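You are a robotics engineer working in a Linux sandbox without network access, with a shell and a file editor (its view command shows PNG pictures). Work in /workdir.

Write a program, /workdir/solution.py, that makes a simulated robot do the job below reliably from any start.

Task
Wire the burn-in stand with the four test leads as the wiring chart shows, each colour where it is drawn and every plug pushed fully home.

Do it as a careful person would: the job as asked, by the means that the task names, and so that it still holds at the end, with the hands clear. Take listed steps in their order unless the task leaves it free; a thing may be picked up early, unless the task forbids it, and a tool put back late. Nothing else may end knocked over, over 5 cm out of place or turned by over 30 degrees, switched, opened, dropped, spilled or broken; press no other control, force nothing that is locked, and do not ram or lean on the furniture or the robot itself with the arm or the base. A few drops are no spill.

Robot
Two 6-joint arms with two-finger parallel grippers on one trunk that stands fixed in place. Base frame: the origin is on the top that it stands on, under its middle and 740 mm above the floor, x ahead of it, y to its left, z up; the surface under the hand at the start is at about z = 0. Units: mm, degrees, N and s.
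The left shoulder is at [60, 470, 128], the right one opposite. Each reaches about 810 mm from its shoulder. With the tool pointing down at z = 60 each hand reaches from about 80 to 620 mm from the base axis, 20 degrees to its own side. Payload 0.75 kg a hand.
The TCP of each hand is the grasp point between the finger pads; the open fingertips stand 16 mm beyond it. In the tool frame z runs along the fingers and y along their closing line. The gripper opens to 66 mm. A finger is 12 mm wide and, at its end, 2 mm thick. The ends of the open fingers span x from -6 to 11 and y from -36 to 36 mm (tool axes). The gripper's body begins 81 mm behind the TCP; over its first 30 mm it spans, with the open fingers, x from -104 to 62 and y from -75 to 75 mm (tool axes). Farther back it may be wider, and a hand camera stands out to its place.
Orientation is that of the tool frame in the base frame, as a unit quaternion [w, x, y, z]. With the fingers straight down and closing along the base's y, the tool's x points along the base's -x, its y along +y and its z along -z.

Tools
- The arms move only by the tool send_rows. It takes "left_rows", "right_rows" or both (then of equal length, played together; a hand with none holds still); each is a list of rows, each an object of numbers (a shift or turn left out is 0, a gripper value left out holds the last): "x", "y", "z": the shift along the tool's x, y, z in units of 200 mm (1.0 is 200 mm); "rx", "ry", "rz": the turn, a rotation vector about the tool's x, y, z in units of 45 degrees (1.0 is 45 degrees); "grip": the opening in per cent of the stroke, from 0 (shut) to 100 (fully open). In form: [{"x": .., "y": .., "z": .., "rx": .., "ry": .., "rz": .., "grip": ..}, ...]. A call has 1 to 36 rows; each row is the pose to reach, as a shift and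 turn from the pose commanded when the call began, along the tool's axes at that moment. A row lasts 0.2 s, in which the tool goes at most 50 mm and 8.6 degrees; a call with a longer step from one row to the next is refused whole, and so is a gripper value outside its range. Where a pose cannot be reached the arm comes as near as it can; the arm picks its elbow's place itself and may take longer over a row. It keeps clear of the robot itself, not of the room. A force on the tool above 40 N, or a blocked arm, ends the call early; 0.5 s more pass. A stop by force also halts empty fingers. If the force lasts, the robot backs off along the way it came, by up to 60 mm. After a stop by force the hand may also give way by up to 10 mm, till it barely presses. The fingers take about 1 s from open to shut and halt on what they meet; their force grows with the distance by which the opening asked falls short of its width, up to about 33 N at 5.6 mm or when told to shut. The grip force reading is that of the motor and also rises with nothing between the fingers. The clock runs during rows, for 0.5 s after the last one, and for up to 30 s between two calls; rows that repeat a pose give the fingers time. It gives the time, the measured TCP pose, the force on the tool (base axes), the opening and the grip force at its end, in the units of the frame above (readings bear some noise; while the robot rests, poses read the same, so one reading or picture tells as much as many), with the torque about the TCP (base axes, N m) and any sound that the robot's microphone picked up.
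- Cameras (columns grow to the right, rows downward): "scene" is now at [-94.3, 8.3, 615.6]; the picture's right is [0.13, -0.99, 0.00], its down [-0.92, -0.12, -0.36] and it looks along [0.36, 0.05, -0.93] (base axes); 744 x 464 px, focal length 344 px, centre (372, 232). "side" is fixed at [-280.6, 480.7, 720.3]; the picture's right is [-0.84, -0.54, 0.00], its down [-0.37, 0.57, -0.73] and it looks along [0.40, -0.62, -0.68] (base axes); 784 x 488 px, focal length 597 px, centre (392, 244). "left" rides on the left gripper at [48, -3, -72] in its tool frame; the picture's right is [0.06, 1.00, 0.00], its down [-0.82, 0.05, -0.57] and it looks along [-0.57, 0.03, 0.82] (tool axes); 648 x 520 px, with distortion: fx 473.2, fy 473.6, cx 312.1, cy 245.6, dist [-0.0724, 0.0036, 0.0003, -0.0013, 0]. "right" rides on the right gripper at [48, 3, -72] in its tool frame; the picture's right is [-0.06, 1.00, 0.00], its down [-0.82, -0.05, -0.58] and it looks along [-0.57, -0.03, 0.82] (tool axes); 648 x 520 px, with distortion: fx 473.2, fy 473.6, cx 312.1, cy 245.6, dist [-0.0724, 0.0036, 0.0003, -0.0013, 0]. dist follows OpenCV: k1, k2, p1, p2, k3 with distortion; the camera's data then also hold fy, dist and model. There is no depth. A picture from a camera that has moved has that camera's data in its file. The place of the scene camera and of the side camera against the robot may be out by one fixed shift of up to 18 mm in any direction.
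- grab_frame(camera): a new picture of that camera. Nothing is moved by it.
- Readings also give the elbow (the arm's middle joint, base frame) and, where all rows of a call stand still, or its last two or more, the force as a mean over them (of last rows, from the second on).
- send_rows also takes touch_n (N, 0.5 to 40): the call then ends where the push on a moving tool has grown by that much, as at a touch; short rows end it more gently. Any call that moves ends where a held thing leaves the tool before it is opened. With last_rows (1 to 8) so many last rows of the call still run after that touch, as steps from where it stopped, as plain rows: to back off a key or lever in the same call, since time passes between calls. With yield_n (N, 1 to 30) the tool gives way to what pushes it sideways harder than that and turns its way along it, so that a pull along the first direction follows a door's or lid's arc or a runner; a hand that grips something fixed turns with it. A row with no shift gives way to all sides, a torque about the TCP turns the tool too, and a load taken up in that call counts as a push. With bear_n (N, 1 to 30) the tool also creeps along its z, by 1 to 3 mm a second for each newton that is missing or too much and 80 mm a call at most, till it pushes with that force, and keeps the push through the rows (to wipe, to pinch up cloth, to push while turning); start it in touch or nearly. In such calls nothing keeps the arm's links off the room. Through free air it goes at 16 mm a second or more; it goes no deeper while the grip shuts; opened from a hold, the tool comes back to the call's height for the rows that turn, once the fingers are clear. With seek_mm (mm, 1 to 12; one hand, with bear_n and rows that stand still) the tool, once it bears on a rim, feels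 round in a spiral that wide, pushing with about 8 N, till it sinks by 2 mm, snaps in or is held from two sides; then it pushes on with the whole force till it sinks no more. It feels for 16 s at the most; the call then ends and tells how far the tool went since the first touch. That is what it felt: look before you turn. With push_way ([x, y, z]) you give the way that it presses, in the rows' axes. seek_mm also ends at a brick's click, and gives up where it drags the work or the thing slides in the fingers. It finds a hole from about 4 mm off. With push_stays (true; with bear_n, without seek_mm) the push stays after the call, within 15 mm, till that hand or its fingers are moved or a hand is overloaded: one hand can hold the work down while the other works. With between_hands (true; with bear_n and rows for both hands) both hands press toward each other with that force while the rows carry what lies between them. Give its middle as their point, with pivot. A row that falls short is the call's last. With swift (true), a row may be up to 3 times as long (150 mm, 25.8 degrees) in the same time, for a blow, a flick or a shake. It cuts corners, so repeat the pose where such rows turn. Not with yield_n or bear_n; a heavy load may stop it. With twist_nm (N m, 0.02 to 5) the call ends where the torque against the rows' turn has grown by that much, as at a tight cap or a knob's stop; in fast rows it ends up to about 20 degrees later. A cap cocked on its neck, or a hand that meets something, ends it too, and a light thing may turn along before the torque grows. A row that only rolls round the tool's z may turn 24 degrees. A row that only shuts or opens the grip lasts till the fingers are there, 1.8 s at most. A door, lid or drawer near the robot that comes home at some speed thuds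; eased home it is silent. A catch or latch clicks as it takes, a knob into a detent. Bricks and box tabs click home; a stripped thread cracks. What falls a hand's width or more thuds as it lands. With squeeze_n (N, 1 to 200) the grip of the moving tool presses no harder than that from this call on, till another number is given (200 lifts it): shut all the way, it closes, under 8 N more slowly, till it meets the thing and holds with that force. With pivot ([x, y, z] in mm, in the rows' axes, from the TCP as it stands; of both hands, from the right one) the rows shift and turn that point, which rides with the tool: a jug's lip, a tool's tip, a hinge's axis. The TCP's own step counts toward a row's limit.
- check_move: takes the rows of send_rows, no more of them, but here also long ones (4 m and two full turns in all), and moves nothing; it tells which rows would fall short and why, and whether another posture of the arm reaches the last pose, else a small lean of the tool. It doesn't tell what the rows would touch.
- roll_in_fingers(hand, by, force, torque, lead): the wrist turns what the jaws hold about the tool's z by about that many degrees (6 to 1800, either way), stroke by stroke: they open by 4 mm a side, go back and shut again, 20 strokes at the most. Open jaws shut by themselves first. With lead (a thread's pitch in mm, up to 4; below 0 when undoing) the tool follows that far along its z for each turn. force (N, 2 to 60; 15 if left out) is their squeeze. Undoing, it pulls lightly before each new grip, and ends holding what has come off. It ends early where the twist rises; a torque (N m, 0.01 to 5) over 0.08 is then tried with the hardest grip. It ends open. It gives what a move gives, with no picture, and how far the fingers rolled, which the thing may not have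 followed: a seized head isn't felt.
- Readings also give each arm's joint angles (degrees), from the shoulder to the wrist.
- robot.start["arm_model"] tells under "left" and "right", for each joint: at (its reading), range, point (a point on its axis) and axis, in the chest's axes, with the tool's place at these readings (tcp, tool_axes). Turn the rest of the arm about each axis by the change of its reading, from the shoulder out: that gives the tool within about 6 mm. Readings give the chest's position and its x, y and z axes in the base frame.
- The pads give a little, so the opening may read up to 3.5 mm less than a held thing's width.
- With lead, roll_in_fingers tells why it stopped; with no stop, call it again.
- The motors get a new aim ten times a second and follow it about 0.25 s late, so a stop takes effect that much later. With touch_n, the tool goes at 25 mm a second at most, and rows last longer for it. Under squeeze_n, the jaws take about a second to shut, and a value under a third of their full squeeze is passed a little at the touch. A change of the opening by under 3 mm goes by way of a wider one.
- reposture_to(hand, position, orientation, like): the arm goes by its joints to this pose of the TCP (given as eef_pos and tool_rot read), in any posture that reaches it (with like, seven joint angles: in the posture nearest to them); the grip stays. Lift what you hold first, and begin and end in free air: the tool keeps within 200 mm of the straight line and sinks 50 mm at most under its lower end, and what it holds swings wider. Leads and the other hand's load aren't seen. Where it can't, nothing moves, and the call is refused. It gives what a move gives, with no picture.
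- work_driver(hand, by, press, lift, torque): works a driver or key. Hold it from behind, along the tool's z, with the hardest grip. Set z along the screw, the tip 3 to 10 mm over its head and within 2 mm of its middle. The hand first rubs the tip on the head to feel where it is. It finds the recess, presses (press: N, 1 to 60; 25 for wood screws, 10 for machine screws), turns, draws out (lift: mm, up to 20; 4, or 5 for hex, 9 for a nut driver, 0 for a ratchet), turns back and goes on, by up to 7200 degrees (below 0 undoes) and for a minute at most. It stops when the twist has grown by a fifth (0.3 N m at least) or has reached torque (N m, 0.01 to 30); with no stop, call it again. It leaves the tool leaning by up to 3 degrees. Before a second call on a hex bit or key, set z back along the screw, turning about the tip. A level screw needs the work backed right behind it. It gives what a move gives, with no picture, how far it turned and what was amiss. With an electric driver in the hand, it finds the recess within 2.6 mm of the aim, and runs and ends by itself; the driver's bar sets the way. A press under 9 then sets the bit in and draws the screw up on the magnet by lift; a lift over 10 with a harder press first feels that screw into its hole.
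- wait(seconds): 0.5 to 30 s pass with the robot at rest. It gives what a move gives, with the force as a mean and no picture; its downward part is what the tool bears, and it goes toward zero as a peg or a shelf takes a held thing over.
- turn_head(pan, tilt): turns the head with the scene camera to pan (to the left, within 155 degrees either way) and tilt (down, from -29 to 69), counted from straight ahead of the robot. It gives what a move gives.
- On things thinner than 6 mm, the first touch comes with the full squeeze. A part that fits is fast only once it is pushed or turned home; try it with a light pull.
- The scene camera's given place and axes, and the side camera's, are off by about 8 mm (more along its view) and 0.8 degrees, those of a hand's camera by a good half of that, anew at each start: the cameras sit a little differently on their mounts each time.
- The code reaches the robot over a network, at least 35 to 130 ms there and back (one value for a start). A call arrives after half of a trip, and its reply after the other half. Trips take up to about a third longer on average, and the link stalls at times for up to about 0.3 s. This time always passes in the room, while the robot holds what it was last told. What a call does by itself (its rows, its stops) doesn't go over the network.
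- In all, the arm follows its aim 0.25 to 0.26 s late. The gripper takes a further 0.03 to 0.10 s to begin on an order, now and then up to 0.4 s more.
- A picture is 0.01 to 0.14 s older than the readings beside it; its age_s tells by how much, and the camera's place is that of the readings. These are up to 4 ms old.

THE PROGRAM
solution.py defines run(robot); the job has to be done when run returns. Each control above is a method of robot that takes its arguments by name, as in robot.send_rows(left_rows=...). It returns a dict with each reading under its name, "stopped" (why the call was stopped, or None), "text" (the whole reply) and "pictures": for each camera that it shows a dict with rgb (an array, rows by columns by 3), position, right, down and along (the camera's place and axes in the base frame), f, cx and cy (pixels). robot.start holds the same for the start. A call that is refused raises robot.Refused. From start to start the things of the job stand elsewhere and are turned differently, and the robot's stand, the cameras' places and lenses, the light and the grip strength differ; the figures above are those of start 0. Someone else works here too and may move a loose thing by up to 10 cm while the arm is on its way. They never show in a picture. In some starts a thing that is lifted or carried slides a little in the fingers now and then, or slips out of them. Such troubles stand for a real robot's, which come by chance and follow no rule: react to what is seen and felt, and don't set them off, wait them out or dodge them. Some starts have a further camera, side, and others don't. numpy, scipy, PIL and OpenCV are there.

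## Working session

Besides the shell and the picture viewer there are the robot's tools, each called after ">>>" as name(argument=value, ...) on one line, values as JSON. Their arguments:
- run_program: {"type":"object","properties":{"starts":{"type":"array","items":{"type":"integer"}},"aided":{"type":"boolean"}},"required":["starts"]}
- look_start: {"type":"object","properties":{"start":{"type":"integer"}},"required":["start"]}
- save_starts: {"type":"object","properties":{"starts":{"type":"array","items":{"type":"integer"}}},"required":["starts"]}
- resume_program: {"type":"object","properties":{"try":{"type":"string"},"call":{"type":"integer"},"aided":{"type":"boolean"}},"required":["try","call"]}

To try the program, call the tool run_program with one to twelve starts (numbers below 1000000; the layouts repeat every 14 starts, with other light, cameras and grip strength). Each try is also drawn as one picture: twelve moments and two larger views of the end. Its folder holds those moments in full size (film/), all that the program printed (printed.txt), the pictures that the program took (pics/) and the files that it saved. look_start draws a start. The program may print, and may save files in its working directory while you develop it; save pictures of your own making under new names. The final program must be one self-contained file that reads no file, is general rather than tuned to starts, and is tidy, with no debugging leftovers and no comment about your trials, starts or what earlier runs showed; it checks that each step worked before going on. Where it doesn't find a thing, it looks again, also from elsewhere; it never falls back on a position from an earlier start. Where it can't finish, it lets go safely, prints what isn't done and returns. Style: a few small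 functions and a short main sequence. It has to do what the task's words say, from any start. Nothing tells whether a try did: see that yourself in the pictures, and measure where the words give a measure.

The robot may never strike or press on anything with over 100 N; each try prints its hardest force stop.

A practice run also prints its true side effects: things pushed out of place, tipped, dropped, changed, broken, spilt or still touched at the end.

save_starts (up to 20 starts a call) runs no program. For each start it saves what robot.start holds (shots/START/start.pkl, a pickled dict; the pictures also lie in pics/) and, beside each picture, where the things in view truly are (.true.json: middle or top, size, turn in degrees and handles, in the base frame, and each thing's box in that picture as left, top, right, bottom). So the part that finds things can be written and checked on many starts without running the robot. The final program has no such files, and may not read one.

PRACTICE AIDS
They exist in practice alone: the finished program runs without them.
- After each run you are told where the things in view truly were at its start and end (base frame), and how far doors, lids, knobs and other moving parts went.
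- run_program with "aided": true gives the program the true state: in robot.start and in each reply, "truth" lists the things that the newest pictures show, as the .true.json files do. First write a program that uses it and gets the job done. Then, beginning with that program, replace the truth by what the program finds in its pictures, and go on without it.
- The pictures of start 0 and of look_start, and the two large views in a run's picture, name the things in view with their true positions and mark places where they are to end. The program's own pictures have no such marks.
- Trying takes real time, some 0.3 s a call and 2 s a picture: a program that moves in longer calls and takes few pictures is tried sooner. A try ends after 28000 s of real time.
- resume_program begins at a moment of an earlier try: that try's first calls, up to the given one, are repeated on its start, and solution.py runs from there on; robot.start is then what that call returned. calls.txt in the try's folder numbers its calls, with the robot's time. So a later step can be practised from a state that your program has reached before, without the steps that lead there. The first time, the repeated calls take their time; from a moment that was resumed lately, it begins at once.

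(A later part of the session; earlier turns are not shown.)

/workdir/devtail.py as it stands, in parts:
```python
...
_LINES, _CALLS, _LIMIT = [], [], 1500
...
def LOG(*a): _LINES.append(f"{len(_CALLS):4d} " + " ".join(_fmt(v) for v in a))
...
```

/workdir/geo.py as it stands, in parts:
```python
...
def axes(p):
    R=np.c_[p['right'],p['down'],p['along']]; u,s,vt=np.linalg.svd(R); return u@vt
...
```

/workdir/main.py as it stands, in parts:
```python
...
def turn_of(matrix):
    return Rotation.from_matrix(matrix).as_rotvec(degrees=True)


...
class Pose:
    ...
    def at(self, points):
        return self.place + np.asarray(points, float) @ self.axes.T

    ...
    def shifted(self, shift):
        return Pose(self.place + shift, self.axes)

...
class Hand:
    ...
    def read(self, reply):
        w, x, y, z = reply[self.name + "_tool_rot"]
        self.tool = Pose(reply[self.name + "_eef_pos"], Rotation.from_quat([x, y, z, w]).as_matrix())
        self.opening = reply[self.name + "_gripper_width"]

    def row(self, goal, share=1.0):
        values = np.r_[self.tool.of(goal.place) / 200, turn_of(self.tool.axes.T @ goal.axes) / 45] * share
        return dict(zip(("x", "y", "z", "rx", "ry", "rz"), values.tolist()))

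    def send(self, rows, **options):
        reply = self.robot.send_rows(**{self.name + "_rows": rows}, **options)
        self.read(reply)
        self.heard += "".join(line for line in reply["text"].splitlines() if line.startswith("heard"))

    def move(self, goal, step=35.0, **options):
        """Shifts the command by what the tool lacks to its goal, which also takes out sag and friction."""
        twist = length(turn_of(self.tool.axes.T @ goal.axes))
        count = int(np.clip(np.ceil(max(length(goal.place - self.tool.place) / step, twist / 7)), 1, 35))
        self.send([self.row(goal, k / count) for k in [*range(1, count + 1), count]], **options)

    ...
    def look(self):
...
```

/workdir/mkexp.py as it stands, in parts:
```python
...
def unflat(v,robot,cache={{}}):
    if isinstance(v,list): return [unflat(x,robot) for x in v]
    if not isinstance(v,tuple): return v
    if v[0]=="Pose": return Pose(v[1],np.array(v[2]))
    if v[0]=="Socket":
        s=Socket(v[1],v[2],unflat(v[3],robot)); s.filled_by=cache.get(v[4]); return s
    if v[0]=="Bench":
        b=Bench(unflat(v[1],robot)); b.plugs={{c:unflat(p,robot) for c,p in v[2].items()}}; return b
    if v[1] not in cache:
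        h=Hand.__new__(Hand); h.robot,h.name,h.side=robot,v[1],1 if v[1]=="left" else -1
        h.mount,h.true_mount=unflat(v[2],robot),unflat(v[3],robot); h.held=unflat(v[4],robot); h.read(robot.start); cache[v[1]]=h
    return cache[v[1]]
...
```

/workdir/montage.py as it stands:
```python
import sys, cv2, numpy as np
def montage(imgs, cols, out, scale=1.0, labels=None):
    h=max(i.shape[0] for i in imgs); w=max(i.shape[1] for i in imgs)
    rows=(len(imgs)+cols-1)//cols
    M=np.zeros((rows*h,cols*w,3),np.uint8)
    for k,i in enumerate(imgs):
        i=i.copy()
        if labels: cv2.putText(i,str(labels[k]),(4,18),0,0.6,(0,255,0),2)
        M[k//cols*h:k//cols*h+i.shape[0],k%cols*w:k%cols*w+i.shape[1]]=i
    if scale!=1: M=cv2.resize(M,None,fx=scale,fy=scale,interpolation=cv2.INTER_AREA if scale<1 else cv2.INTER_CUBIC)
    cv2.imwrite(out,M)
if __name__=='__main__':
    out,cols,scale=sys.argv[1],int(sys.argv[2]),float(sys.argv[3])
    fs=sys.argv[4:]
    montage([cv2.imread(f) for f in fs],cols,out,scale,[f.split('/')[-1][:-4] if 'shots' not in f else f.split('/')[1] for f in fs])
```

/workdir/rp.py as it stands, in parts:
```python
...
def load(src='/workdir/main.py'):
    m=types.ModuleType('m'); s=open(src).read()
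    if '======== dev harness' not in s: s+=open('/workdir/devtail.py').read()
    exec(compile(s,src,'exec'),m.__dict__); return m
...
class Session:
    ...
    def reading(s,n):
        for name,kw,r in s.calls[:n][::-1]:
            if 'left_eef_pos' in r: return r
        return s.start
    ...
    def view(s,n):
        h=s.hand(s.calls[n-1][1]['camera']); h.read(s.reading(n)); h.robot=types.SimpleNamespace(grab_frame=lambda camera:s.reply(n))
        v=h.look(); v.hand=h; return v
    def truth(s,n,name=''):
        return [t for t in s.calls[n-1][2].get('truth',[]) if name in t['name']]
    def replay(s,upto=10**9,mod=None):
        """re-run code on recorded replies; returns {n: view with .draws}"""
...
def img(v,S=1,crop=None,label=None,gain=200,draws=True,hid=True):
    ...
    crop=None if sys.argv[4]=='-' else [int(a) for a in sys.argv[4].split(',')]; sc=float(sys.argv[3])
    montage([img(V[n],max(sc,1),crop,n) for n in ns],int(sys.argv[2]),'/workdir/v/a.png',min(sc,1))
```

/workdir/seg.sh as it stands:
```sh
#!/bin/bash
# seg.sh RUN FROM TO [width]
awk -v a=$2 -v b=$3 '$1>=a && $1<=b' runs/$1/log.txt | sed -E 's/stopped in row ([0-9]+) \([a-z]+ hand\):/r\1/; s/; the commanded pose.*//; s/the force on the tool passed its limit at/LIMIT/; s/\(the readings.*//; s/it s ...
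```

View /workdir/runs/023_start153/film.png

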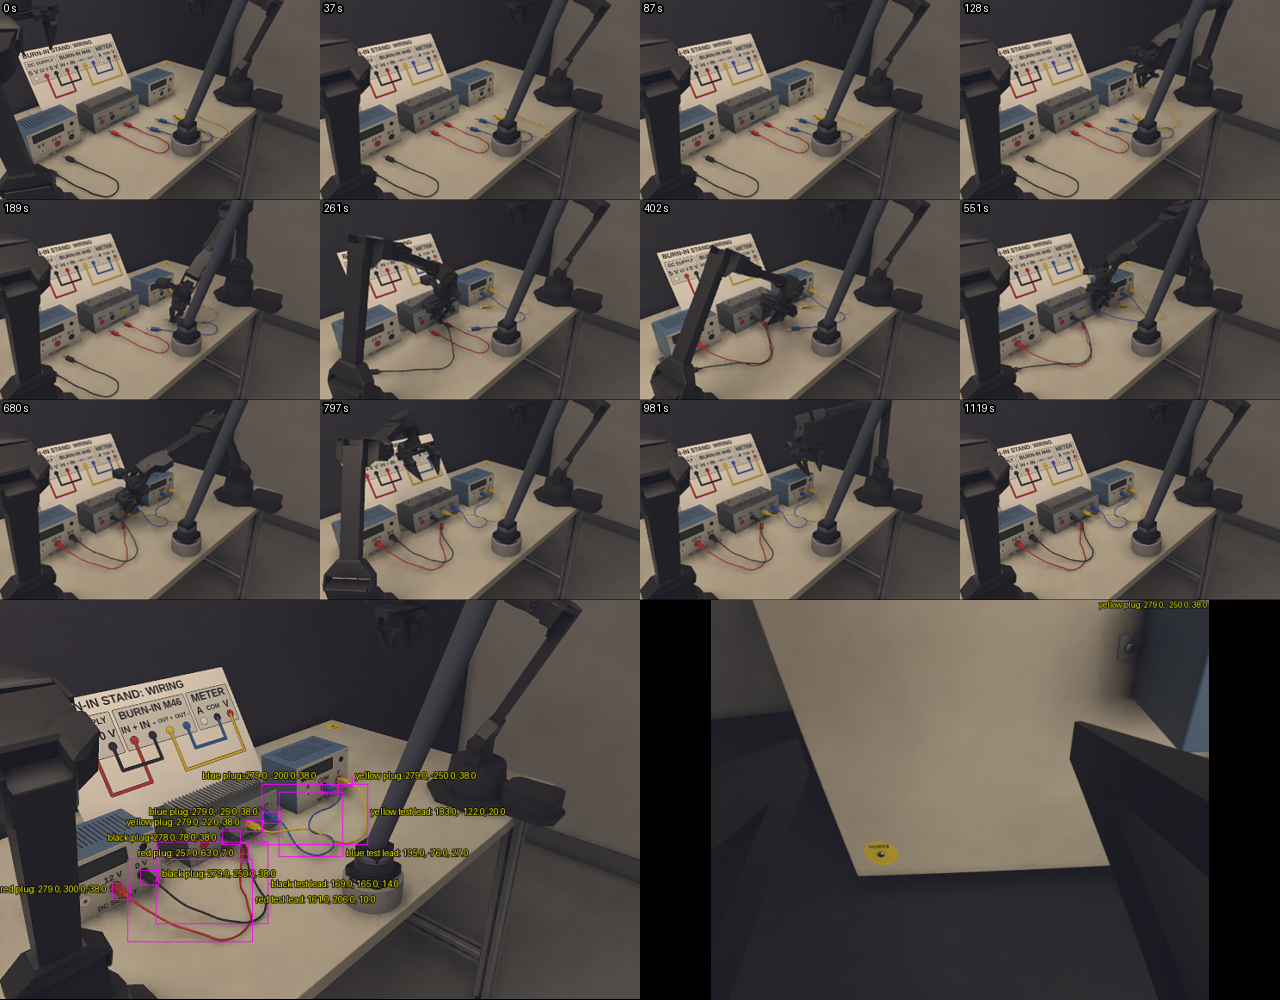

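```bash
cd /workdir && ./seg.sh 023_start153 317 353 170; echo; ./seg.sh 023_start143 290 350 170 | grep -v -E "held|bear_n: (8|2)\}"
```

```text
 317 === job left red [293.6 125.2 44.1] [256.5 58.0 8.9]
 321 disc [296.1 124.4 44.1] [0.0 -1.5 2.0] 1.00 1.00
 325 clutter [255.5 56.9 -24.3] (0.00 0.00 0.00 0.08 0.13 0.10) 0
 326 grip (-7 18 25 0)
 329 plug far ([264.9 43.6 2.2] [9.2 -4.6 -25.3] 0.75 1.00)
 330 grip (0 18 0 15)
 333 plug near ([263.4 40.9 3.5] [13.2 -10.8 -27.0] 0.62 1.00)
 336 down [-0.7 -0.9 14.8]
 337 down [-1.1 -0.7 14.6]
 340 down [-0.8 -1.2 14.9]
 341 down [-0.9 -1.3 14.9]
 343 shut 13.10
 344 held [6.2 0.9 24.5] [-0.3 20.5 -1.6] 0.55 0.16
 344 off [-0.8 0.9 -14.4]
 347 shut 15.20
 350 shut 14.40
 352 TROUBLE the fingers have not closed on this plug alone

 291 shut 11.90
 292 off [-2.5 0.0 -1.0]
 299 track tip [-30.1 -0.9 0.6] turn [0.6 -0.0 -0.2] [293.4 26.1 46.9] 1.00 1.00
 301 track tip [-19.3 -4.2 -3.5] turn [-0.5 -0.1 0.1] [293.6 26.6 46.4] 1.00 0.77
 303 track tip [-4.0 -0.6 1.0] turn [-0.1 -0.1 -0.0] [294.2 27.1 45.3] 1.00 0.47
 304   . {bear_n: 10, seek_mm: 5} [271.2 28.5 53.6] F [1.0 -0.1 -2.8] 11.90 () r10 sank
 305 track tip [13.2 0.3 -1.2] turn [-1.2 2.3 1.7] [293.2 27.5 43.9] 1.00 0.28
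 306   . {bear_n: 14} [271.4 28.1 53.9] F [-12.6 -4.4 0.5] 11.90 () 
 307   . {bear_n: 18} [271.6 27.5 54.3] F [-17.7 -7.1 1.4] 11.90 () 
 308   . {bear_n: 22} [272.7 26.9 54.3] F [0.5 0.2 -2.7] 11.90 () r10 the arm was blocked
 315 seated [-5.9 -0.5 -0.2] 0.99 [0.4 -0.2 0.1] 1.00 0.69
 323   . {bear_n: 14} [273.8 26.2 51.8] F [-13.4 -9.3 2.3] 11.90 () 
 324   . {bear_n: 18} [273.8 25.7 51.8] F [-18.0 -4.7 0.6] 11.90 () 
 325   . {bear_n: 22} [274.7 25.5 52.1] F [0.6 -0.8 -0.4] 11.90 () r7 the arm was blocked
 332 seated [-6.5 -0.7 -0.2] 1.00 [0.7 -0.2 -0.1] 1.00 0.70
 340   . {bear_n: 14} [273.0 25.9 51.0] F [-13.8 -6.4 1.6] 11.90 () 
 341   . {bear_n: 18} [273.3 25.3 51.2] F [-17.3 -5.5 -0.2] 11.90 () 
 342   . {bear_n: 22} [274.3 24.9 51.0] F [0.6 0.2 -0.2] 11.90 () r7 the arm was blocked
 349 seated [-6.3 -0.5 -0.0] 0.97 [0.6 -0.4 0.1] 1.00 0.69
```

```bash
cd /workdir && python3 - <<'E'
from rp import *
S=Session('023_start153'); ns=[n for n in S.files if 318<=n<=352]; print(ns)
V=S.replay(353)
montage([img(V[n],1,None,n) for n in ns],3,'/workdir/v/a.png',0.7)
for n in ns: print(n,[(t['name'][:3],t['centre'],t['yaw']+90) for t in S.truth(n,'red plug')])
E
```

```text
[321, 325, 329, 333, 344]
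321 [('red', [279.0, 300.0, 38.0], 0.0), ('red', [251.0, 44.0, 7.0], -27.0)]
325 [('red', [279.0, 300.0, 38.0], 0.0), ('red', [251.0, 44.0, 7.0], -27.0)]
329 [('red', [279.0, 300.0, 38.0], 0.0), ('red', [251.0, 44.0, 7.0], -27.0)]
333 [('red', [279.0, 300.0, 38.0], 0.0), ('red', [251.0, 44.0, 7.0], -27.0)]
344 [('red', [279.0, 300.0, 38.0], 0.0), ('red', [254.0, 50.0, 8.0], -30.0)]
```

View /workdir/v/a.png

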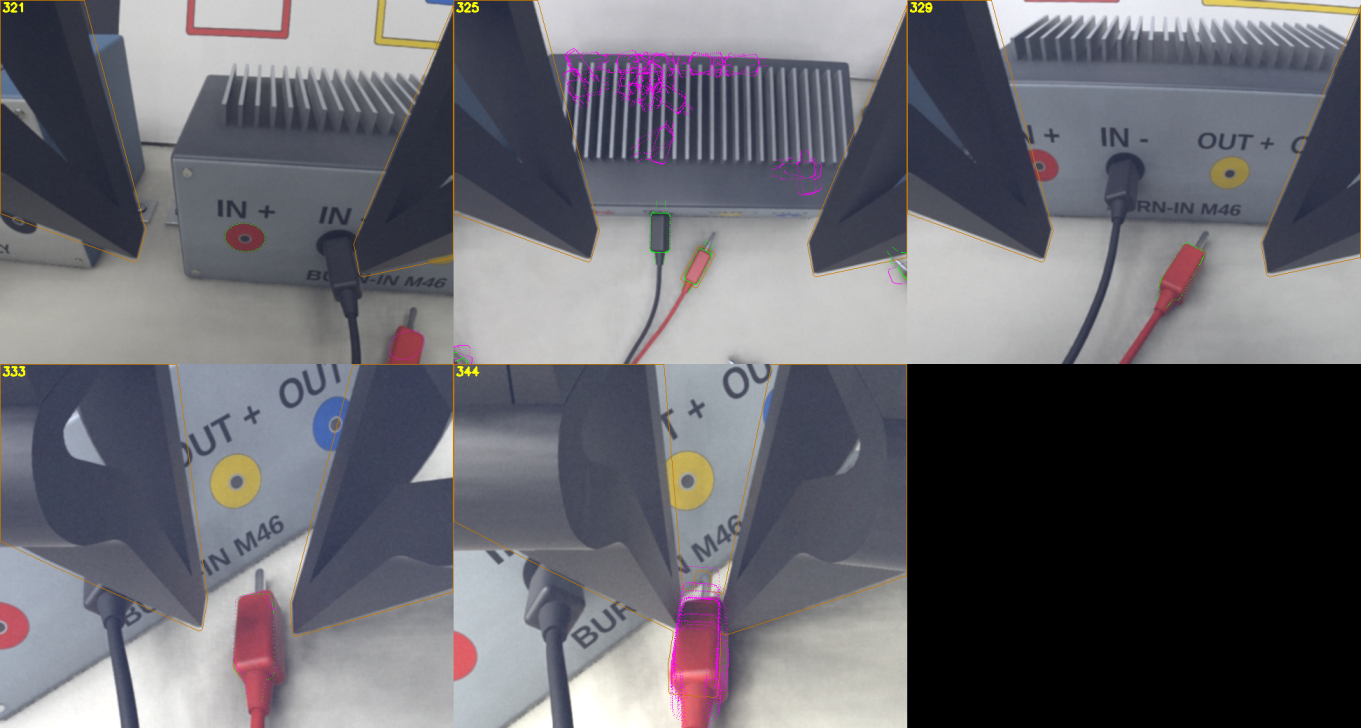

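```bash
cd /workdir && python3 - <<'E'
from rp import *
S=Session('023_start153')
for n in list(range(332,338))+[623,624,625,626,629]:
    name,kw,r=S.calls[n-1]
    if name=='send_rows': print(n,len(kw['left_rows']),np.array(r['left_eef_pos']),np.array(r['left_contact_force']),np.array(r['left_torque'])*100,(r['stopped'] or '')[:130])
print(S.calls[336][2]['text'][:700])
v=S.view(344); h=v.hand; print(h.tool.place, h.tool.axes*100)
body=[(x,y,-81) for x in (-104,-50,0) for y in (-75,-37,0,37,75)]
print(h.tool.at(body)+[254-264,0,0])
E
```

```text
332 7 [245.3  36.3  37. ] [-0.3  3.3  0.3] [-6.  4. -2.] 
334 3 [256.2  34.2  32.4] [0.9 0.2 0.3] [ 1. -2.  2.] 
335 2 [256.3  34.4  31.4] [0.6 0.8 0.6] [-6.  2.  0.] 
336 6 [255.1  35.5  29.9] [-0.7  2.   0.4] [-2.  2. -4.] stopped in row 3 (left hand): the force on the tool changed by as much as was asked; the commanded pose now lies on the row's line
337 6 [254.7  35.7  29.7] [-1.2  0.4  2.9] [-5.  8. -2.] stopped in row 4 (left hand): the force on the tool changed by as much as was asked; the commanded pose now lies on the row's line
623 2 [199.   96.7  69.3] [ 0.8 -0.7  1. ] [ 3. -4. 10.] 
624 11 [229.5  57.   38.8] [-4.2  3.2  6. ] [ 12. -13.  20.] stopped in row 11 (left hand): the force on the tool passed its limit at 40 N (the readings are from after the stop); the commande
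625 2 [233.2  49.8  38. ] [-17.4  27.9  11.7] [ 16. -11.  73.] 
626 2 [233.6  48.4  36.8] [-11.2  18.   13.7] [ 12. -34.  37.] stopped in row 2 (left hand): the force on the tool passed its limit at 48 N (the readings are from after the stop); the commanded
629 2 [230.6  52.4  35.2] [-9.  13.5 11.8] [  6. -30.  34.] stopped in row 2 (left hand): the force on the tool passed its limit at 44 N (the readings are from after the stop); the commanded
clock: 402.5
left_eef_pos: [254.7, 35.7, 29.7]
left_tool_rot: [0.269, 0.256, 0.906, 0.204]
left_contact_force: [-1.2, 0.4, 2.9]
left_torque: [-0.05, 0.08, -0.02]
left_gripper_width: 26.4
left_grip_force: 0.0
left_joint angles: [80.9, 36.6, 0.0, 83.3, -40.0, 74.5, 65.5]
left_elbow: [95.9, 246.1, 333.9]
right_eef_pos: [280.1, -449.2, 302.8]
right_tool_rot: [0.0, -0.001, 1.0, -0.001]
right_contact_force: [-0.3, 0.3, 0.1]
right_torque: [0.01, -0.03, -0.02]
right_gripper_width: 65.9
right_grip_force: 0.1
right_joint angles: [5.5, -24.2, 0.0, 99.5, -0.1, 104.8, 5.3]
right_elbow: [-8.9, -476.9, 425.9]
left joints allow a turn about the tool's z of: [240.0, -110.0]
chest position: [-0.0, -0.0, 127.9
[254.3  35.1  30.2] [[-72.9  35.4  58.6]
 [ 57.   78.7  23.5]
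 [-37.8  50.5 -77.6]]
[[ 246.2 -102.2   94.4]
 [ 259.6  -72.3  113.6]
 [ 272.7  -43.2  132.3]
 [ 285.8  -14.1  151. ]
 [ 299.2   15.8  170.2]
 [ 206.8  -71.4   74. ]
 [ 220.2  -41.5   93.2]
 [ 233.3  -12.4  111.9]
 [ 246.4   16.7  130.6]
 [ 259.9   46.7  149.8]
 [ 170.3  -42.9   55.1]
 [ 183.8  -13.    74.3]
 [ 196.9   16.1   93. ]
 [ 210.    45.3  111.7]
 [ 223.4   75.2  130.9]]
```

View /workdir/runs/023_start153/film/06_402s.png

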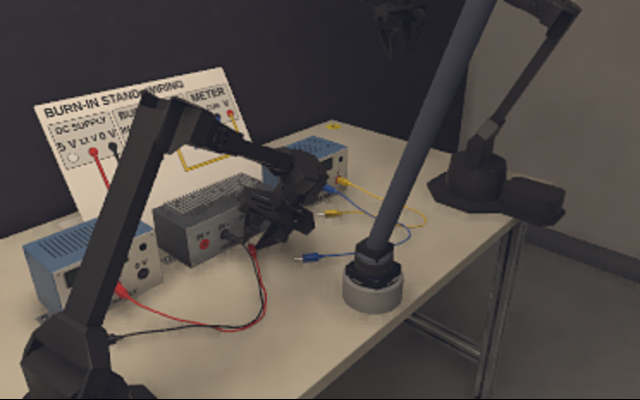

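```bash
cd /workdir && cat > t31.py <<'E'
import pickle,glob,numpy as np,sys
np.set_printoptions(precision=0,suppress=True,linewidth=170)
rows=[]
for run in sorted(sum([glob.glob('runs/'+a+'*') for a in sys.argv[1:]],[])):
    st,C=pickle.load(open(run+'/calls.pkl','rb'))
    for i,(n,kw,r) in enumerate(C):
        if 'seek_mm' in kw:
            h='left' if 'left_rows' in kw else 'right'; p=r[h+'_eef_pos']
            res='none'; info=''
            for n2,k2,r2 in C[i:i+6]:
                if 'bear_n' in k2:
                    if k2['bear_n']==14: info=(np.array(r2[h+'_contact_force']),np.array(r2[h+'_torque'])*100)
                    if 'snap' in r2['text'].split('heard')[-1][:12] and res=='none': res=k2['bear_n']
            rows.append((p[1]*(1 if h=='left' else -1),h,res,info))
rows.sort(key=lambda r:r[0])
import collections
for lo,hi in((-100,0),(0,50),(50,100),(100,170),(170,270),(270,400)):
    print(lo,hi,collections.Counter(r[2] for r in rows if lo<=r[0]<hi))
for r in rows:
    if r[2] in('none',22) and len(r[3]): print(int(r[0]),r[1],r[2],*r[3])
E
python3 t31.py 019 020 023
```

```text
-100 0 Counter({'none': 15, 18: 6})
0 50 Counter({'none': 12, 18: 4, 22: 1, 14: 1})
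50 100 Counter({10: 5, 'none': 4, 18: 3, 22: 2, 14: 1})
100 170 Counter({10: 9, 'none': 4, 14: 4, 18: 2, 22: 1})
170 270 Counter({10: 18, 14: 14, 18: 1, 'none': 1})
270 400 Counter({14: 11, 10: 8, 18: 2, 'none': 1})
-28 left none [-13.  10.  -0.] [-1.  2. 18.]
-28 right none [-13.  -4.   0.] [-20.   0. -24.]
-25 left none [-13.  10.  -3.] [ 1.  4. 16.]
-25 right none [-14. -12.  -3.] [ -2.   8. -20.]
-22 right none [-14. -10.   1.] [ -7.  -5. -21.]
-19 right none [-12. -10.   0.] [ -6.   7. -20.]
-11 left none [-13.   7.   2.] [20. -5. 22.]
-11 right none [-13. -10.   0.] [  1.   2. -13.]
17 left none [-14.  10.  -2.] [ 2. 11. 13.]
19 right none [-14.  -8.  -4.] [ 0.  8. -8.]
21 left none [-13.   5.  -4.] [ 0. -7. 26.]
21 right none [-14.  -6.   1.] [-12.   5. -25.]
22 right 22 [-14. -10.   1.] [-11.   0. -17.]
22 left none [-14.   8.  -0.] [11. -3. 22.]
24 right none [-13.  -9.  -1.] [  0.   2. -16.]
24 left none [-13.   6.   0.] [  3. -10.  18.]
33 right none [-14.  -9.  -2.] [ -2.   0. -15.]
34 right none [-14.  -9.   0.] [  4.  -2. -15.]
36 left none [-15.  10.   2.] [  0. -10.  21.]
72 left 22 [-15.  10.   1.] [ 1. -5. 20.]
75 left none [-13.   6.  -3.] [ 0.  9. 13.]
76 left 22 [-14.   5.  -3.] [12. 22.  9.]
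76 right none [-14.  -9.   1.] [ -1.  -7. -21.]
77 left none [-13.   6.   0.] [ 1. -8. 16.]
78 left none [-14.   6.  -2.] [1. 4. 8.]
116 right none [-16.  -4.  -4.] [ 18. -31. -25.]
123 right 22 [-14.  -7.  -0.] [  5.   0. -12.]
124 left none [-13.   5.  -5.] [-4. 10.  6.]
126 left none [-14.   5.  -1.] [ 1.  2. 13.]
154 left none [-14.   4.   3.] [ 0. -5. 13.]
304 right none [-17.  -5.   1.] [  5. -10.  -3.]
```

```bash
cd /workdir && python3 - <<'E'
import pickle,numpy as np
st,C=pickle.load(open('runs/023_start143/calls.pkl','rb'))
for n in (304,306,307,308,309,310,311):
    name,kw,r=C[n-1]
    print(n,{k:(v if 'rows' not in k else len(v)) for k,v in kw.items() if k!='push_way'},r['clock'],r['right_eef_pos'],r['right_contact_force'],r['right_torque'],r['right_joint angles'],[l for l in r['text'].split('\n') if not l.startswith(('left','right','chest','head','clock'))])
print(st['arm_model']['right'])
E
./seg.sh 023_start149 1 600 | grep -E "bear_n|seated" | grep -v -E "bear_n: (8|2)\}" | head -40
```

```text
304 {'right_rows': 10, 'bear_n': 10, 'seek_mm': 5} 356.6 [271.2, 28.5, 53.6] [1.0, -0.1, -2.8] [0.11, -0.02, 0.06] [76.9, 38.3, 0.0, 70.4, -29.8, 68.8, 88.0] ['the right tool went since the first touch: [10.1, -1.9, 0.6]', 'stops so far: 2', 'stopped in row 10 (right hand): it sank and bears again, or is held from two sides; the commanded pose is now the measured one']
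306 {'right_rows': 14, 'bear_n': 14, 'yield_n': 2} 360.0 [271.4, 28.1, 53.9] [-12.6, -4.4, 0.5] [-0.2, 0.0, -0.24] [76.5, 38.5, 0.0, 69.7, -28.5, 69.4, 85.7] ['stops so far: 2']
307 {'right_rows': 14, 'bear_n': 18, 'yield_n': 2} 363.4 [271.6, 27.5, 54.3] [-17.7, -7.1, 1.4] [-0.19, -0.02, -0.3] [76.2, 38.4, 0.0, 69.6, -27.5, 69.5, 83.7] ['stops so far: 2']
308 {'right_rows': 14, 'bear_n': 22, 'yield_n': 2} 365.9 [272.7, 26.9, 54.3] [0.5, 0.2, -2.7] [0.1, -0.06, -0.03] [75.8, 38.3, 0.0, 69.5, -26.7, 69.5, 82.0] ['stops so far: 3', 'stopped in row 10 (right hand): the arm was blocked; the commanded pose is now the measured one']
309 {'right_rows': 5, 'bear_n': 8, 'yield_n': 2} 367.4 [272.7, 27.0, 54.5] [-6.4, -10.6, -0.2] [0.01, -0.19, -0.2] [75.7, 38.5, 0.0, 68.9, -26.2, 70.0, 81.6] ['stops so far: 3']
310 {'right_rows': 10, 'bear_n': 2, 'yield_n': 2} 370.0 [272.7, 26.9, 54.3] [-1.6, 2.2, 1.0] [-0.11, -0.06, -0.21] [75.7, 38.5, 0.0, 69.1, -26.3, 69.9, 81.7] ['stops so far: 3']
311 {'right_rows': 2} 371.1 [282.1, 23.9, 52.7] [0.6, 1.7, -0.1] [0.01, 0.03, -0.01] [74.6, 38.5, 0.0, 69.5, -26.6, 69.1, 80.8] ['stops so far: 3']
{'at': [0.09, -19.08, 0.0, 90.88, -0.13, 108.96, 0.12], 'range': [[-175.0, 175.0], [-104.0, 70.0], [0.0, 0.0], [2.0, 178.0], [-175.0, 175.0], [-105.0, 126.0], [-175.0, 175.0]], 'point': [[60.0, -470.0, -48.0], [60.0, -470.0, 0.0], [60.0, -470.0, 0.0], [18.2, -470.1, 303.0], [208.2, -469.8, 365.5], [303.2, -469.6, 396.7], [301.8, -469.8, 292.0]], 'axis': [[0.0, 0.0, 1.0], [-0.0016, 1.0, 0.0], [0.0, 0.0, 0.0], [-0.0016, 1.0, 0.0], [0.95, 0.0015, 0.3123], [-0.0009, 1.0, -0.0022], [-0.0133, -0.0022, -0.9999]], 'slides': [False, False, False, False, False, False, False], 'tcp': [300.6, -470.0, 197.0], 'tool_axes': [[-0.9999, 0.0021, 0.0125], [0.0021, 1.0, -0.0022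], [-0.0125, -0.0022, -0.9999]]}
 125   . {bear_n: 10, seek_mm: 5} [272.1 73.8 52.2] F [1.0 -0.5 -1.2] 11.90 (heard: snap) r10 sank
 127   . {bear_n: 14} [272.5 74.3 51.9] F [-13.1 5.8 -3.2] 12.20 () 
 128   . {bear_n: 16} [272.6 74.4 52.1] F [-17.2 7.5 0.2] 12.20 () 
 135 seated [-0.1 0.3 0.0] 0.86 [0.0 -0.0 0.5] 1.00 0.70
 181   . {bear_n: 10, seek_mm: 5} [274.8 245.3 52.5] F [2.2 -1.4 -5.3] 11.90 (heard: snap) r10 sank
 183   . {bear_n: 14} [276.8 245.5 52.0] F [-16.1 3.3 0.2] 11.90 () 
 184   . {bear_n: 16} [276.8 245.6 52.0] F [-18.0 4.8 2.9] 11.90 () 
 191 seated [0.2 0.2 -0.1] 1.00 [-0.2 -0.4 0.4] 1.00 0.70
 233   . {bear_n: 10, seek_mm: 5} [271.1 295.9 51.3] F [-0.9 0.8 -0.8] 11.90 () r10 sank
 235   . {bear_n: 14} [274.7 296.5 49.9] F [-12.8 0.9 -1.2] 11.90 (heard: snap) 
 236   . {bear_n: 16} [276.3 296.5 50.0] F [-14.7 0.0 -1.5] 11.90 () 
 243 seated [-0.5 0.2 -0.1] 1.00 [0.0 -0.1 0.2] 1.00 0.67
 286   . {bear_n: 10, seek_mm: 5} [275.0 120.7 51.0] F [0.9 -0.3 -0.9] 11.90 (heard: snap) r10 sank
 288   . {bear_n: 14} [276.0 120.9 51.0] F [-14.9 5.8 1.5] 12.20 () 
 289   . {bear_n: 16} [276.2 121.0 51.0] F [-18.3 4.5 0.5] 12.20 () 
 296 seated [0.6 0.4 -0.1] 1.00 [-0.3 -0.2 0.7] 1.00 0.69
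 340   . {bear_n: 10, seek_mm: 5} [268.5 -25.3 52.0] F [0.3 -0.2 -2.0] 11.90 () r10 sank
 342   . {bear_n: 14} [270.7 -25.5 52.2] F [-12.3 -6.4 -3.0] 12.20 () 
 343   . {bear_n: 18} [274.6 -25.5 52.0] F [-18.0 -4.3 2.3] 12.20 (heard: snap) 
 344   . {bear_n: 20} [274.8 -25.6 51.7] F [-20.6 -5.3 3.2] 12.20 () 
 351 seated [-0.3 -0.3 0.0] 1.00 [0.0 -0.7 0.1] 0.98 0.67
 394   . {bear_n: 10, seek_mm: 5} [268.4 21.9 52.4] F [0.8 1.7 0.2] 11.90 () r10 sank
 396   . {bear_n: 14} [270.3 22.3 51.9] F [-13.1 -5.4 2.9] 12.20 () 
 397   . {bear_n: 18} [274.6 21.9 51.7] F [-18.5 -8.3 1.3] 12.20 (heard: snap) 
 398   . {bear_n: 20} [274.8 21.8 51.7] F [-19.6 -6.9 1.0] 12.20 () 
 405 seated [0.4 -0.1 0.0] 0.96 [-0.7 -0.4 0.8] 1.00 0.66
 446   . {bear_n: 10, seek_mm: 5} [270.5 -200.5 50.2] F [1.9 1.2 -1.7] 11.90 (heard: snap) r10 sank
 448   . {bear_n: 14} [272.4 -200.2 50.2] F [-18.5 -5.6 2.8] 12.20 () 
 449   . {bear_n: 16} [272.4 -200.3 50.3] F [-18.6 -4.8 1.4] 12.20 () 
 456 seated [0.3 -0.1 -0.0] 1.00 [-0.4 0.1 0.4] 1.00 0.70
 498   . {bear_n: 10, seek_mm: 5} [267.8 -251.2 51.0] F [1.3 -0.1 -1.1] 11.90 (heard: snap) r10 sank
 500   . {bear_n: 14} [269.9 -251.1 50.6] F [-17.0 -3.7 3.3] 12.20 () 
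 501   . {bear_n: 16} [269.9 -251.1 50.6] F [-18.7 -3.2 2.6] 12.20 () 
 508 seated [-0.2 -0.3 -0.1] 0.99 [0.2 0.7 -0.0] 1.00 0.64
 517 seated [-0.3 0.1 -0.1] 1.00 [0.1 0.1 0.4] 1.00 0.69
 523 seated [0.2 0.1 -0.1] 0.97 [-0.3 -0.7 0.3] 1.00 0.70
 529 seated [0.5 0.4 -0.1] 1.00 [0.2 -0.1 0.6] 1.00 0.70
 535 seated [0.0 0.4 -0.1] 0.97 [-0.4 0.0 0.5] 1.00 0.70
 543 seated [0.1 0.1 0.1] 0.95 [-0.3 -0.4 0.1] 1.00 0.64
 549 seated [-0.3 0.1 0.0] 1.00 [0.2 -0.8 -0.4] 0.97 0.62
```

```bash
cd /workdir && sed -i 's/h.held=unflat(v\[4\],robot);/h.held=unflat(v[4],robot); h.heard="";/' mkexp.py && cat > e4.py <<'E'

def experiment(robot, s):
    hand, way = s.hand, s.disc.axes[:, 0]
    out = []
    last = {}
    send0 = robot.send_rows
    def P(tag):
        r = _CALLS[-1][2]; h = hand.name
        LOG("#", tag, np.array(r[h + "_eef_pos"]), "F", np.array(r[h + "_contact_force"]), "T", np.array(r[h + "_torque"]) * 100,
            "rot", turn_of(hand.tool.axes @ start.axes.T), hand.heard, (r["stopped"] or "")[28:60])
        hand.heard = ""
    def shift(v, n=2, **kw):
        hand.send([hand.row(hand.tool.shifted(v), min(1, k / max(n - 1, 1))) for k in range(1, n + 1)], **kw)
    start = hand.tool
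    for k in range(12):
        shift(3 * way, 3); P(f"x+{3*k+3}")
        if _CALLS[-1][2]["stopped"]: break
    hand.move(hand.tool); P("rest")
    for k in range(6):
        shift(3 * way, 3)
    P("x+18")
    for k in range(6):
        shift(2 * hand.side * Y, 3); P(f"y{2*k+2}")
    for k in range(6):
        shift(3 * way, 3); P(f"x+{3*k+3}")
        if _CALLS[-1][2]["stopped"]: break
    hand.look(); LOG("#", [(t["name"], t["centre"]) for t in _CALLS[-1][2]["truth"] if t["name"] == "yellow plug"])
E
python3 mkexp.py 023_start143 305 e4.py
```

```text
ok ['hands', 'hand', 'bench', 'socket', 'plug'] grab_frame
```

>>> resume_program(try="023_start143", call=305, aided=true)

```text
start 143: the program ran to its end; ended at 357 s after 0 calls; force stops 0; side effects: burn yellow plug is still touched; picture: runs/024_start143/film.png
truly, at the start (base frame, mm): black test lead middle [65.0, 292.0, 3.0]; black plug middle [178.0, 356.0, 7.0], turned -76.0 degrees; black plug middle [195.0, 288.0, 7.0], turned -76.0 degrees; red test lead middle [80.0, 151.0, 3.0]; red plug middle [199.0, 204.0, 7.0], turned -82.0 degrees; red plug middle [209.0, 135.0, 7.0], turned -82.0 degrees; blue test lead middle [63.0, -67.0, 3.0]; blue plug middle [177.0, -3.0, 7.0], turned -76.0 degrees; blue plug middle [194.0, -70.0, 7.0], turned -76.0 degrees; yellow test lead middle [103.0, -234.0, 3.0]; yellow plug middle [233.0, -244.0, 7.0], turned -110.0 degrees; yellow plug middle [209.0, -310.0, 7.0], turned -110.0 degrees; wiring chart middle [507.0, 122.0, 133.0], turned -93.0 degrees
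truly, at the end (base frame, mm): black test lead middle [65.0, 292.0, 3.0]; black plug middle [178.0, 356.0, 7.0], turned -76.0 degrees; black plug middle [195.0, 288.0, 7.0], turned -76.0 degrees; red test lead middle [125.0, 128.0, 11.0]; red plug middle [199.0, 204.0, 7.0], turned -82.0 degrees; red plug middle [278.0, 125.0, 38.0], turned -91.0 degrees; blue test lead middle [161.0, -113.0, 17.0]; blue plug middle [279.0, -25.0, 38.0], turned -89.0 degrees; blue plug middle [279.0, -200.0, 38.0], turned -90.0 degrees; yellow test lead middle [156.0, -114.0, 14.0]; yellow plug middle [272.0, 21.0, 39.0], turned -89.0 degrees; yellow plug middle [209.0, -307.0, 7.0], turned -149.0 degrees; wiring chart middle [507.0, 122.0, 133.0], turned -93.0 degrees
CRASH STATE.items()}))
    ~~~~~~~~~~^^^^^^^^^^^^^^^^^^^^^^^^^^^^^^^^^^^^^^^^^^^^^^^^^^^^^^^^^^^^^^^^^^^^^^^^^^^^^
  File "solution.py", line 1003, in experiment
    hand, way = s.hand, s.disc.axes[:, 0]
                        ^^^^^^
AttributeError: 'types.SimpleNamespace' object has no attribute 'disc'
```

```bash
cd /workdir && sed -i 's/s.disc.axes/s.socket.pose.axes/' e4.py && python3 mkexp.py 023_start143 305 e4.py
```

```text
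ok ['hands', 'hand', 'bench', 'socket', 'plug'] grab_frame
```

>>> resume_program(try="023_start143", call=305, aided=true)

```text
start 143: the program ran to its end; ended at 392 s after 32 calls; force stops 0; side effects: burn yellow plug is still touched; picture: runs/025_start143/film.png
truly, at the start (base frame, mm): black test lead middle [65.0, 292.0, 3.0]; black plug middle [178.0, 356.0, 7.0], turned -76.0 degrees; black plug middle [195.0, 288.0, 7.0], turned -76.0 degrees; red test lead middle [80.0, 151.0, 3.0]; red plug middle [199.0, 204.0, 7.0], turned -82.0 degrees; red plug middle [209.0, 135.0, 7.0], turned -82.0 degrees; blue test lead middle [63.0, -67.0, 3.0]; blue plug middle [177.0, -3.0, 7.0], turned -76.0 degrees; blue plug middle [194.0, -70.0, 7.0], turned -76.0 degrees; yellow test lead middle [103.0, -234.0, 3.0]; yellow plug middle [233.0, -244.0, 7.0], turned -110.0 degrees; yellow plug middle [209.0, -310.0, 7.0], turned -110.0 degrees; wiring chart middle [507.0, 122.0, 133.0], turned -93.0 degrees
truly, at the end (base frame, mm): black test lead middle [65.0, 292.0, 3.0]; black plug middle [178.0, 356.0, 7.0], turned -76.0 degrees; black plug middle [195.0, 288.0, 7.0], turned -76.0 degrees; red test lead middle [125.0, 128.0, 11.0]; red plug middle [199.0, 204.0, 7.0], turned -82.0 degrees; red plug middle [278.0, 125.0, 38.0], turned -91.0 degrees; blue test lead middle [161.0, -112.0, 17.0]; blue plug middle [279.0, -25.0, 38.0], turned -90.0 degrees; blue plug middle [279.0, -200.0, 38.0], turned -90.0 degrees; yellow test lead middle [160.0, -112.0, 14.0]; yellow plug middle [279.0, 22.0, 38.0], turned -89.0 degrees; yellow plug middle [209.0, -306.0, 7.0], turned -151.0 degrees; wiring chart middle [507.0, 122.0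, 133.0], turned -93.0 degrees
```

```bash
cd /workdir && grep "#" runs/025_start143/log.txt | cut -c6-170
```

```text
# x+3 [271.2 28.3 53.8] F [-1.2 -2.0 -3.8] T [9.0 -2.0 7.0] rot [-0.2 0.1 0.3]  
# x+6 [271.2 28.4 53.9] F [-1.8 -5.2 -0.4] T [10.0 -6.0 -4.0] rot [-0.4 0.2 0.2]  
# x+9 [271.2 28.4 53.9] F [-4.3 -5.6 0.6] T [-14.0 -3.0 -18.0] rot [-0.4 0.4 0.1]  
# x+12 [271.2 28.5 53.9] F [-6.0 -8.5 1.7] T [-12.0 -4.0 -19.0] rot [-0.4 0.5 0.1]  
# x+15 [271.3 28.5 53.9] F [-8.4 -12.5 1.8] T [-7.0 -11.0 -21.0] rot [-0.2 0.5 0.1]  
# x+18 [271.3 28.6 54.0] F [-7.8 -11.9 1.3] T [-5.0 -10.0 -20.0] rot [-0.2 0.6 0.0]  
# x+21 [271.4 28.6 54.1] F [-9.4 -15.6 1.4] T [-4.0 -7.0 -30.0] rot [-0.4 0.8 0.0]  
# x+24 [271.4 28.7 54.0] F [-10.9 -15.2 3.1] T [-7.0 -6.0 -34.0] rot [-0.3 0.9 -0.1]  
# x+27 [271.4 28.7 54.0] F [-12.3 -15.4 4.2] T [-12.0 -12.0 -33.0] rot [-0.2 1.1 0.0]  
# x+30 [271.5 28.7 54.1] F [-13.6 -19.0 3.8] T [-11.0 -6.0 -35.0] rot [-0.5 1.2 -0.0]  
# x+33 [271.6 28.9 54.0] F [-16.6 -21.5 4.6] T [-14.0 -5.0 -41.0] rot [-0.5 1.3 0.1]  
# x+36 [271.9 28.9 53.8] F [-16.5 -21.2 5.7] T [-17.0 -7.0 -49.0] rot [-0.6 1.4 -0.0]  
# rest [271.9 29.0 53.8] F [-17.4 -22.3 5.0] T [-18.0 -11.0 -47.0] rot [-0.6 1.5 -0.0]  
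# x+18 [278.2 29.7 52.8] F [-23.0 -28.1 8.8] T [-32.0 -14.0 -57.0] rot [-1.4 2.1 0.5] heard: snap 
# y2 [278.2 29.6 52.7] F [-22.4 -24.1 8.4] T [-42.0 -11.0 -56.0] rot [-1.3 2.2 0.5]  
# y4 [278.4 29.5 52.2] F [-21.2 -18.3 10.7] T [-38.0 -4.0 -65.0] rot [-1.1 2.2 0.6]  
# y6 [278.4 29.4 52.1] F [-20.9 -17.9 11.6] T [-38.0 -6.0 -62.0] rot [-0.9 2.2 0.8]  
# y8 [278.3 29.2 52.0] F [-19.1 -13.4 9.2] T [-34.0 3.0 -51.0] rot [-0.6 2.2 1.0]  
# y10 [278.3 28.8 52.0] F [-16.8 -8.5 8.1] T [-22.0 4.0 -50.0] rot [-0.2 2.1 1.5]  
# y12 [278.2 28.7 52.0] F [-16.7 -6.8 7.1] T [-19.0 8.0 -43.0] rot [-0.1 2.0 1.7]  
# x+3 [278.2 28.7 52.0] F [-16.9 -7.2 6.4] T [-23.0 5.0 -50.0] rot [0.0 2.0 1.8]  
# x+6 [278.2 28.6 52.0] F [-18.8 -10.2 5.5] T [-19.0 6.0 -52.0] rot [-0.1 2.0 2.0]  
# x+9 [278.2 28.6 52.1] F [-19.5 -13.1 4.6] T [-18.0 1.0 -48.0] rot [-0.1 2.1 2.0]  
# x+12 [278.2 28.6 52.1] F [-20.7 -16.0 5.5] T [-12.0 -4.0 -50.0] rot [-0.1 2.2 2.1]  
# x+15 [278.3 28.5 52.2] F [-22.6 -19.5 2.5] T [-14.0 1.0 -51.0] rot [-0.2 2.5 2.2]  
# x+18 [278.4 28.5 52.3] F [-24.6 -22.6 3.5] T [-21.0 -9.0 -55.0] rot [-0.3 2.7 2.1]  
# ((yellow plug (279.00 22.00 38.00)) (yellow plug (209.00 -306.00 7.00)))
```

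```bash
cd /workdir && ./seg.sh 023_start153 614 624 150; python3 - <<'E'
from rp import *
S=Session('023_start153'); h=S.hand('left')
for n in (619,623,625):
    h.read(S.reading(n)); print(n,h.tool.place,(h.tool.axes*100).T.round().tolist())
ns=[max(k for k in S.files if k<=n) for n in (614,620,627,673)]
montage([img(S.view(n),1,None,n) for n in ns],4,'/workdir/v/a.png',0.55)
E
```

```text
 614 clutter [261.7 70.1 -31.7] (0.08 0.13 0.18 0.19 0.15 0.14) -12
 616 grip (-7 35 25 -15)
 619 plug far ([274.5 43.9 4.4] [3.2 -4.1 -34.5] 0.69 1.00)
 622 grip (0 12 -25 25)
 624   . {} [229.5 57.0 38.8] F [-4.2 3.2 6.0] 27.20 () r11 LIMIT 40 N 
619 [198.8  96.4  70.9] [[-83.0, -6.0, -56.0], [11.0, 96.0, -27.0], [55.0, -29.0, -79.0]]
623 [199.   96.7  69.3] [[-83.0, -5.0, -56.0], [12.0, 96.0, -27.0], [55.0, -29.0, -78.0]]
625 [233.2  49.8  38. ] [[-44.0, 88.0, -18.0], [74.0, 47.0, 48.0], [51.0, 8.0, -86.0]]
```

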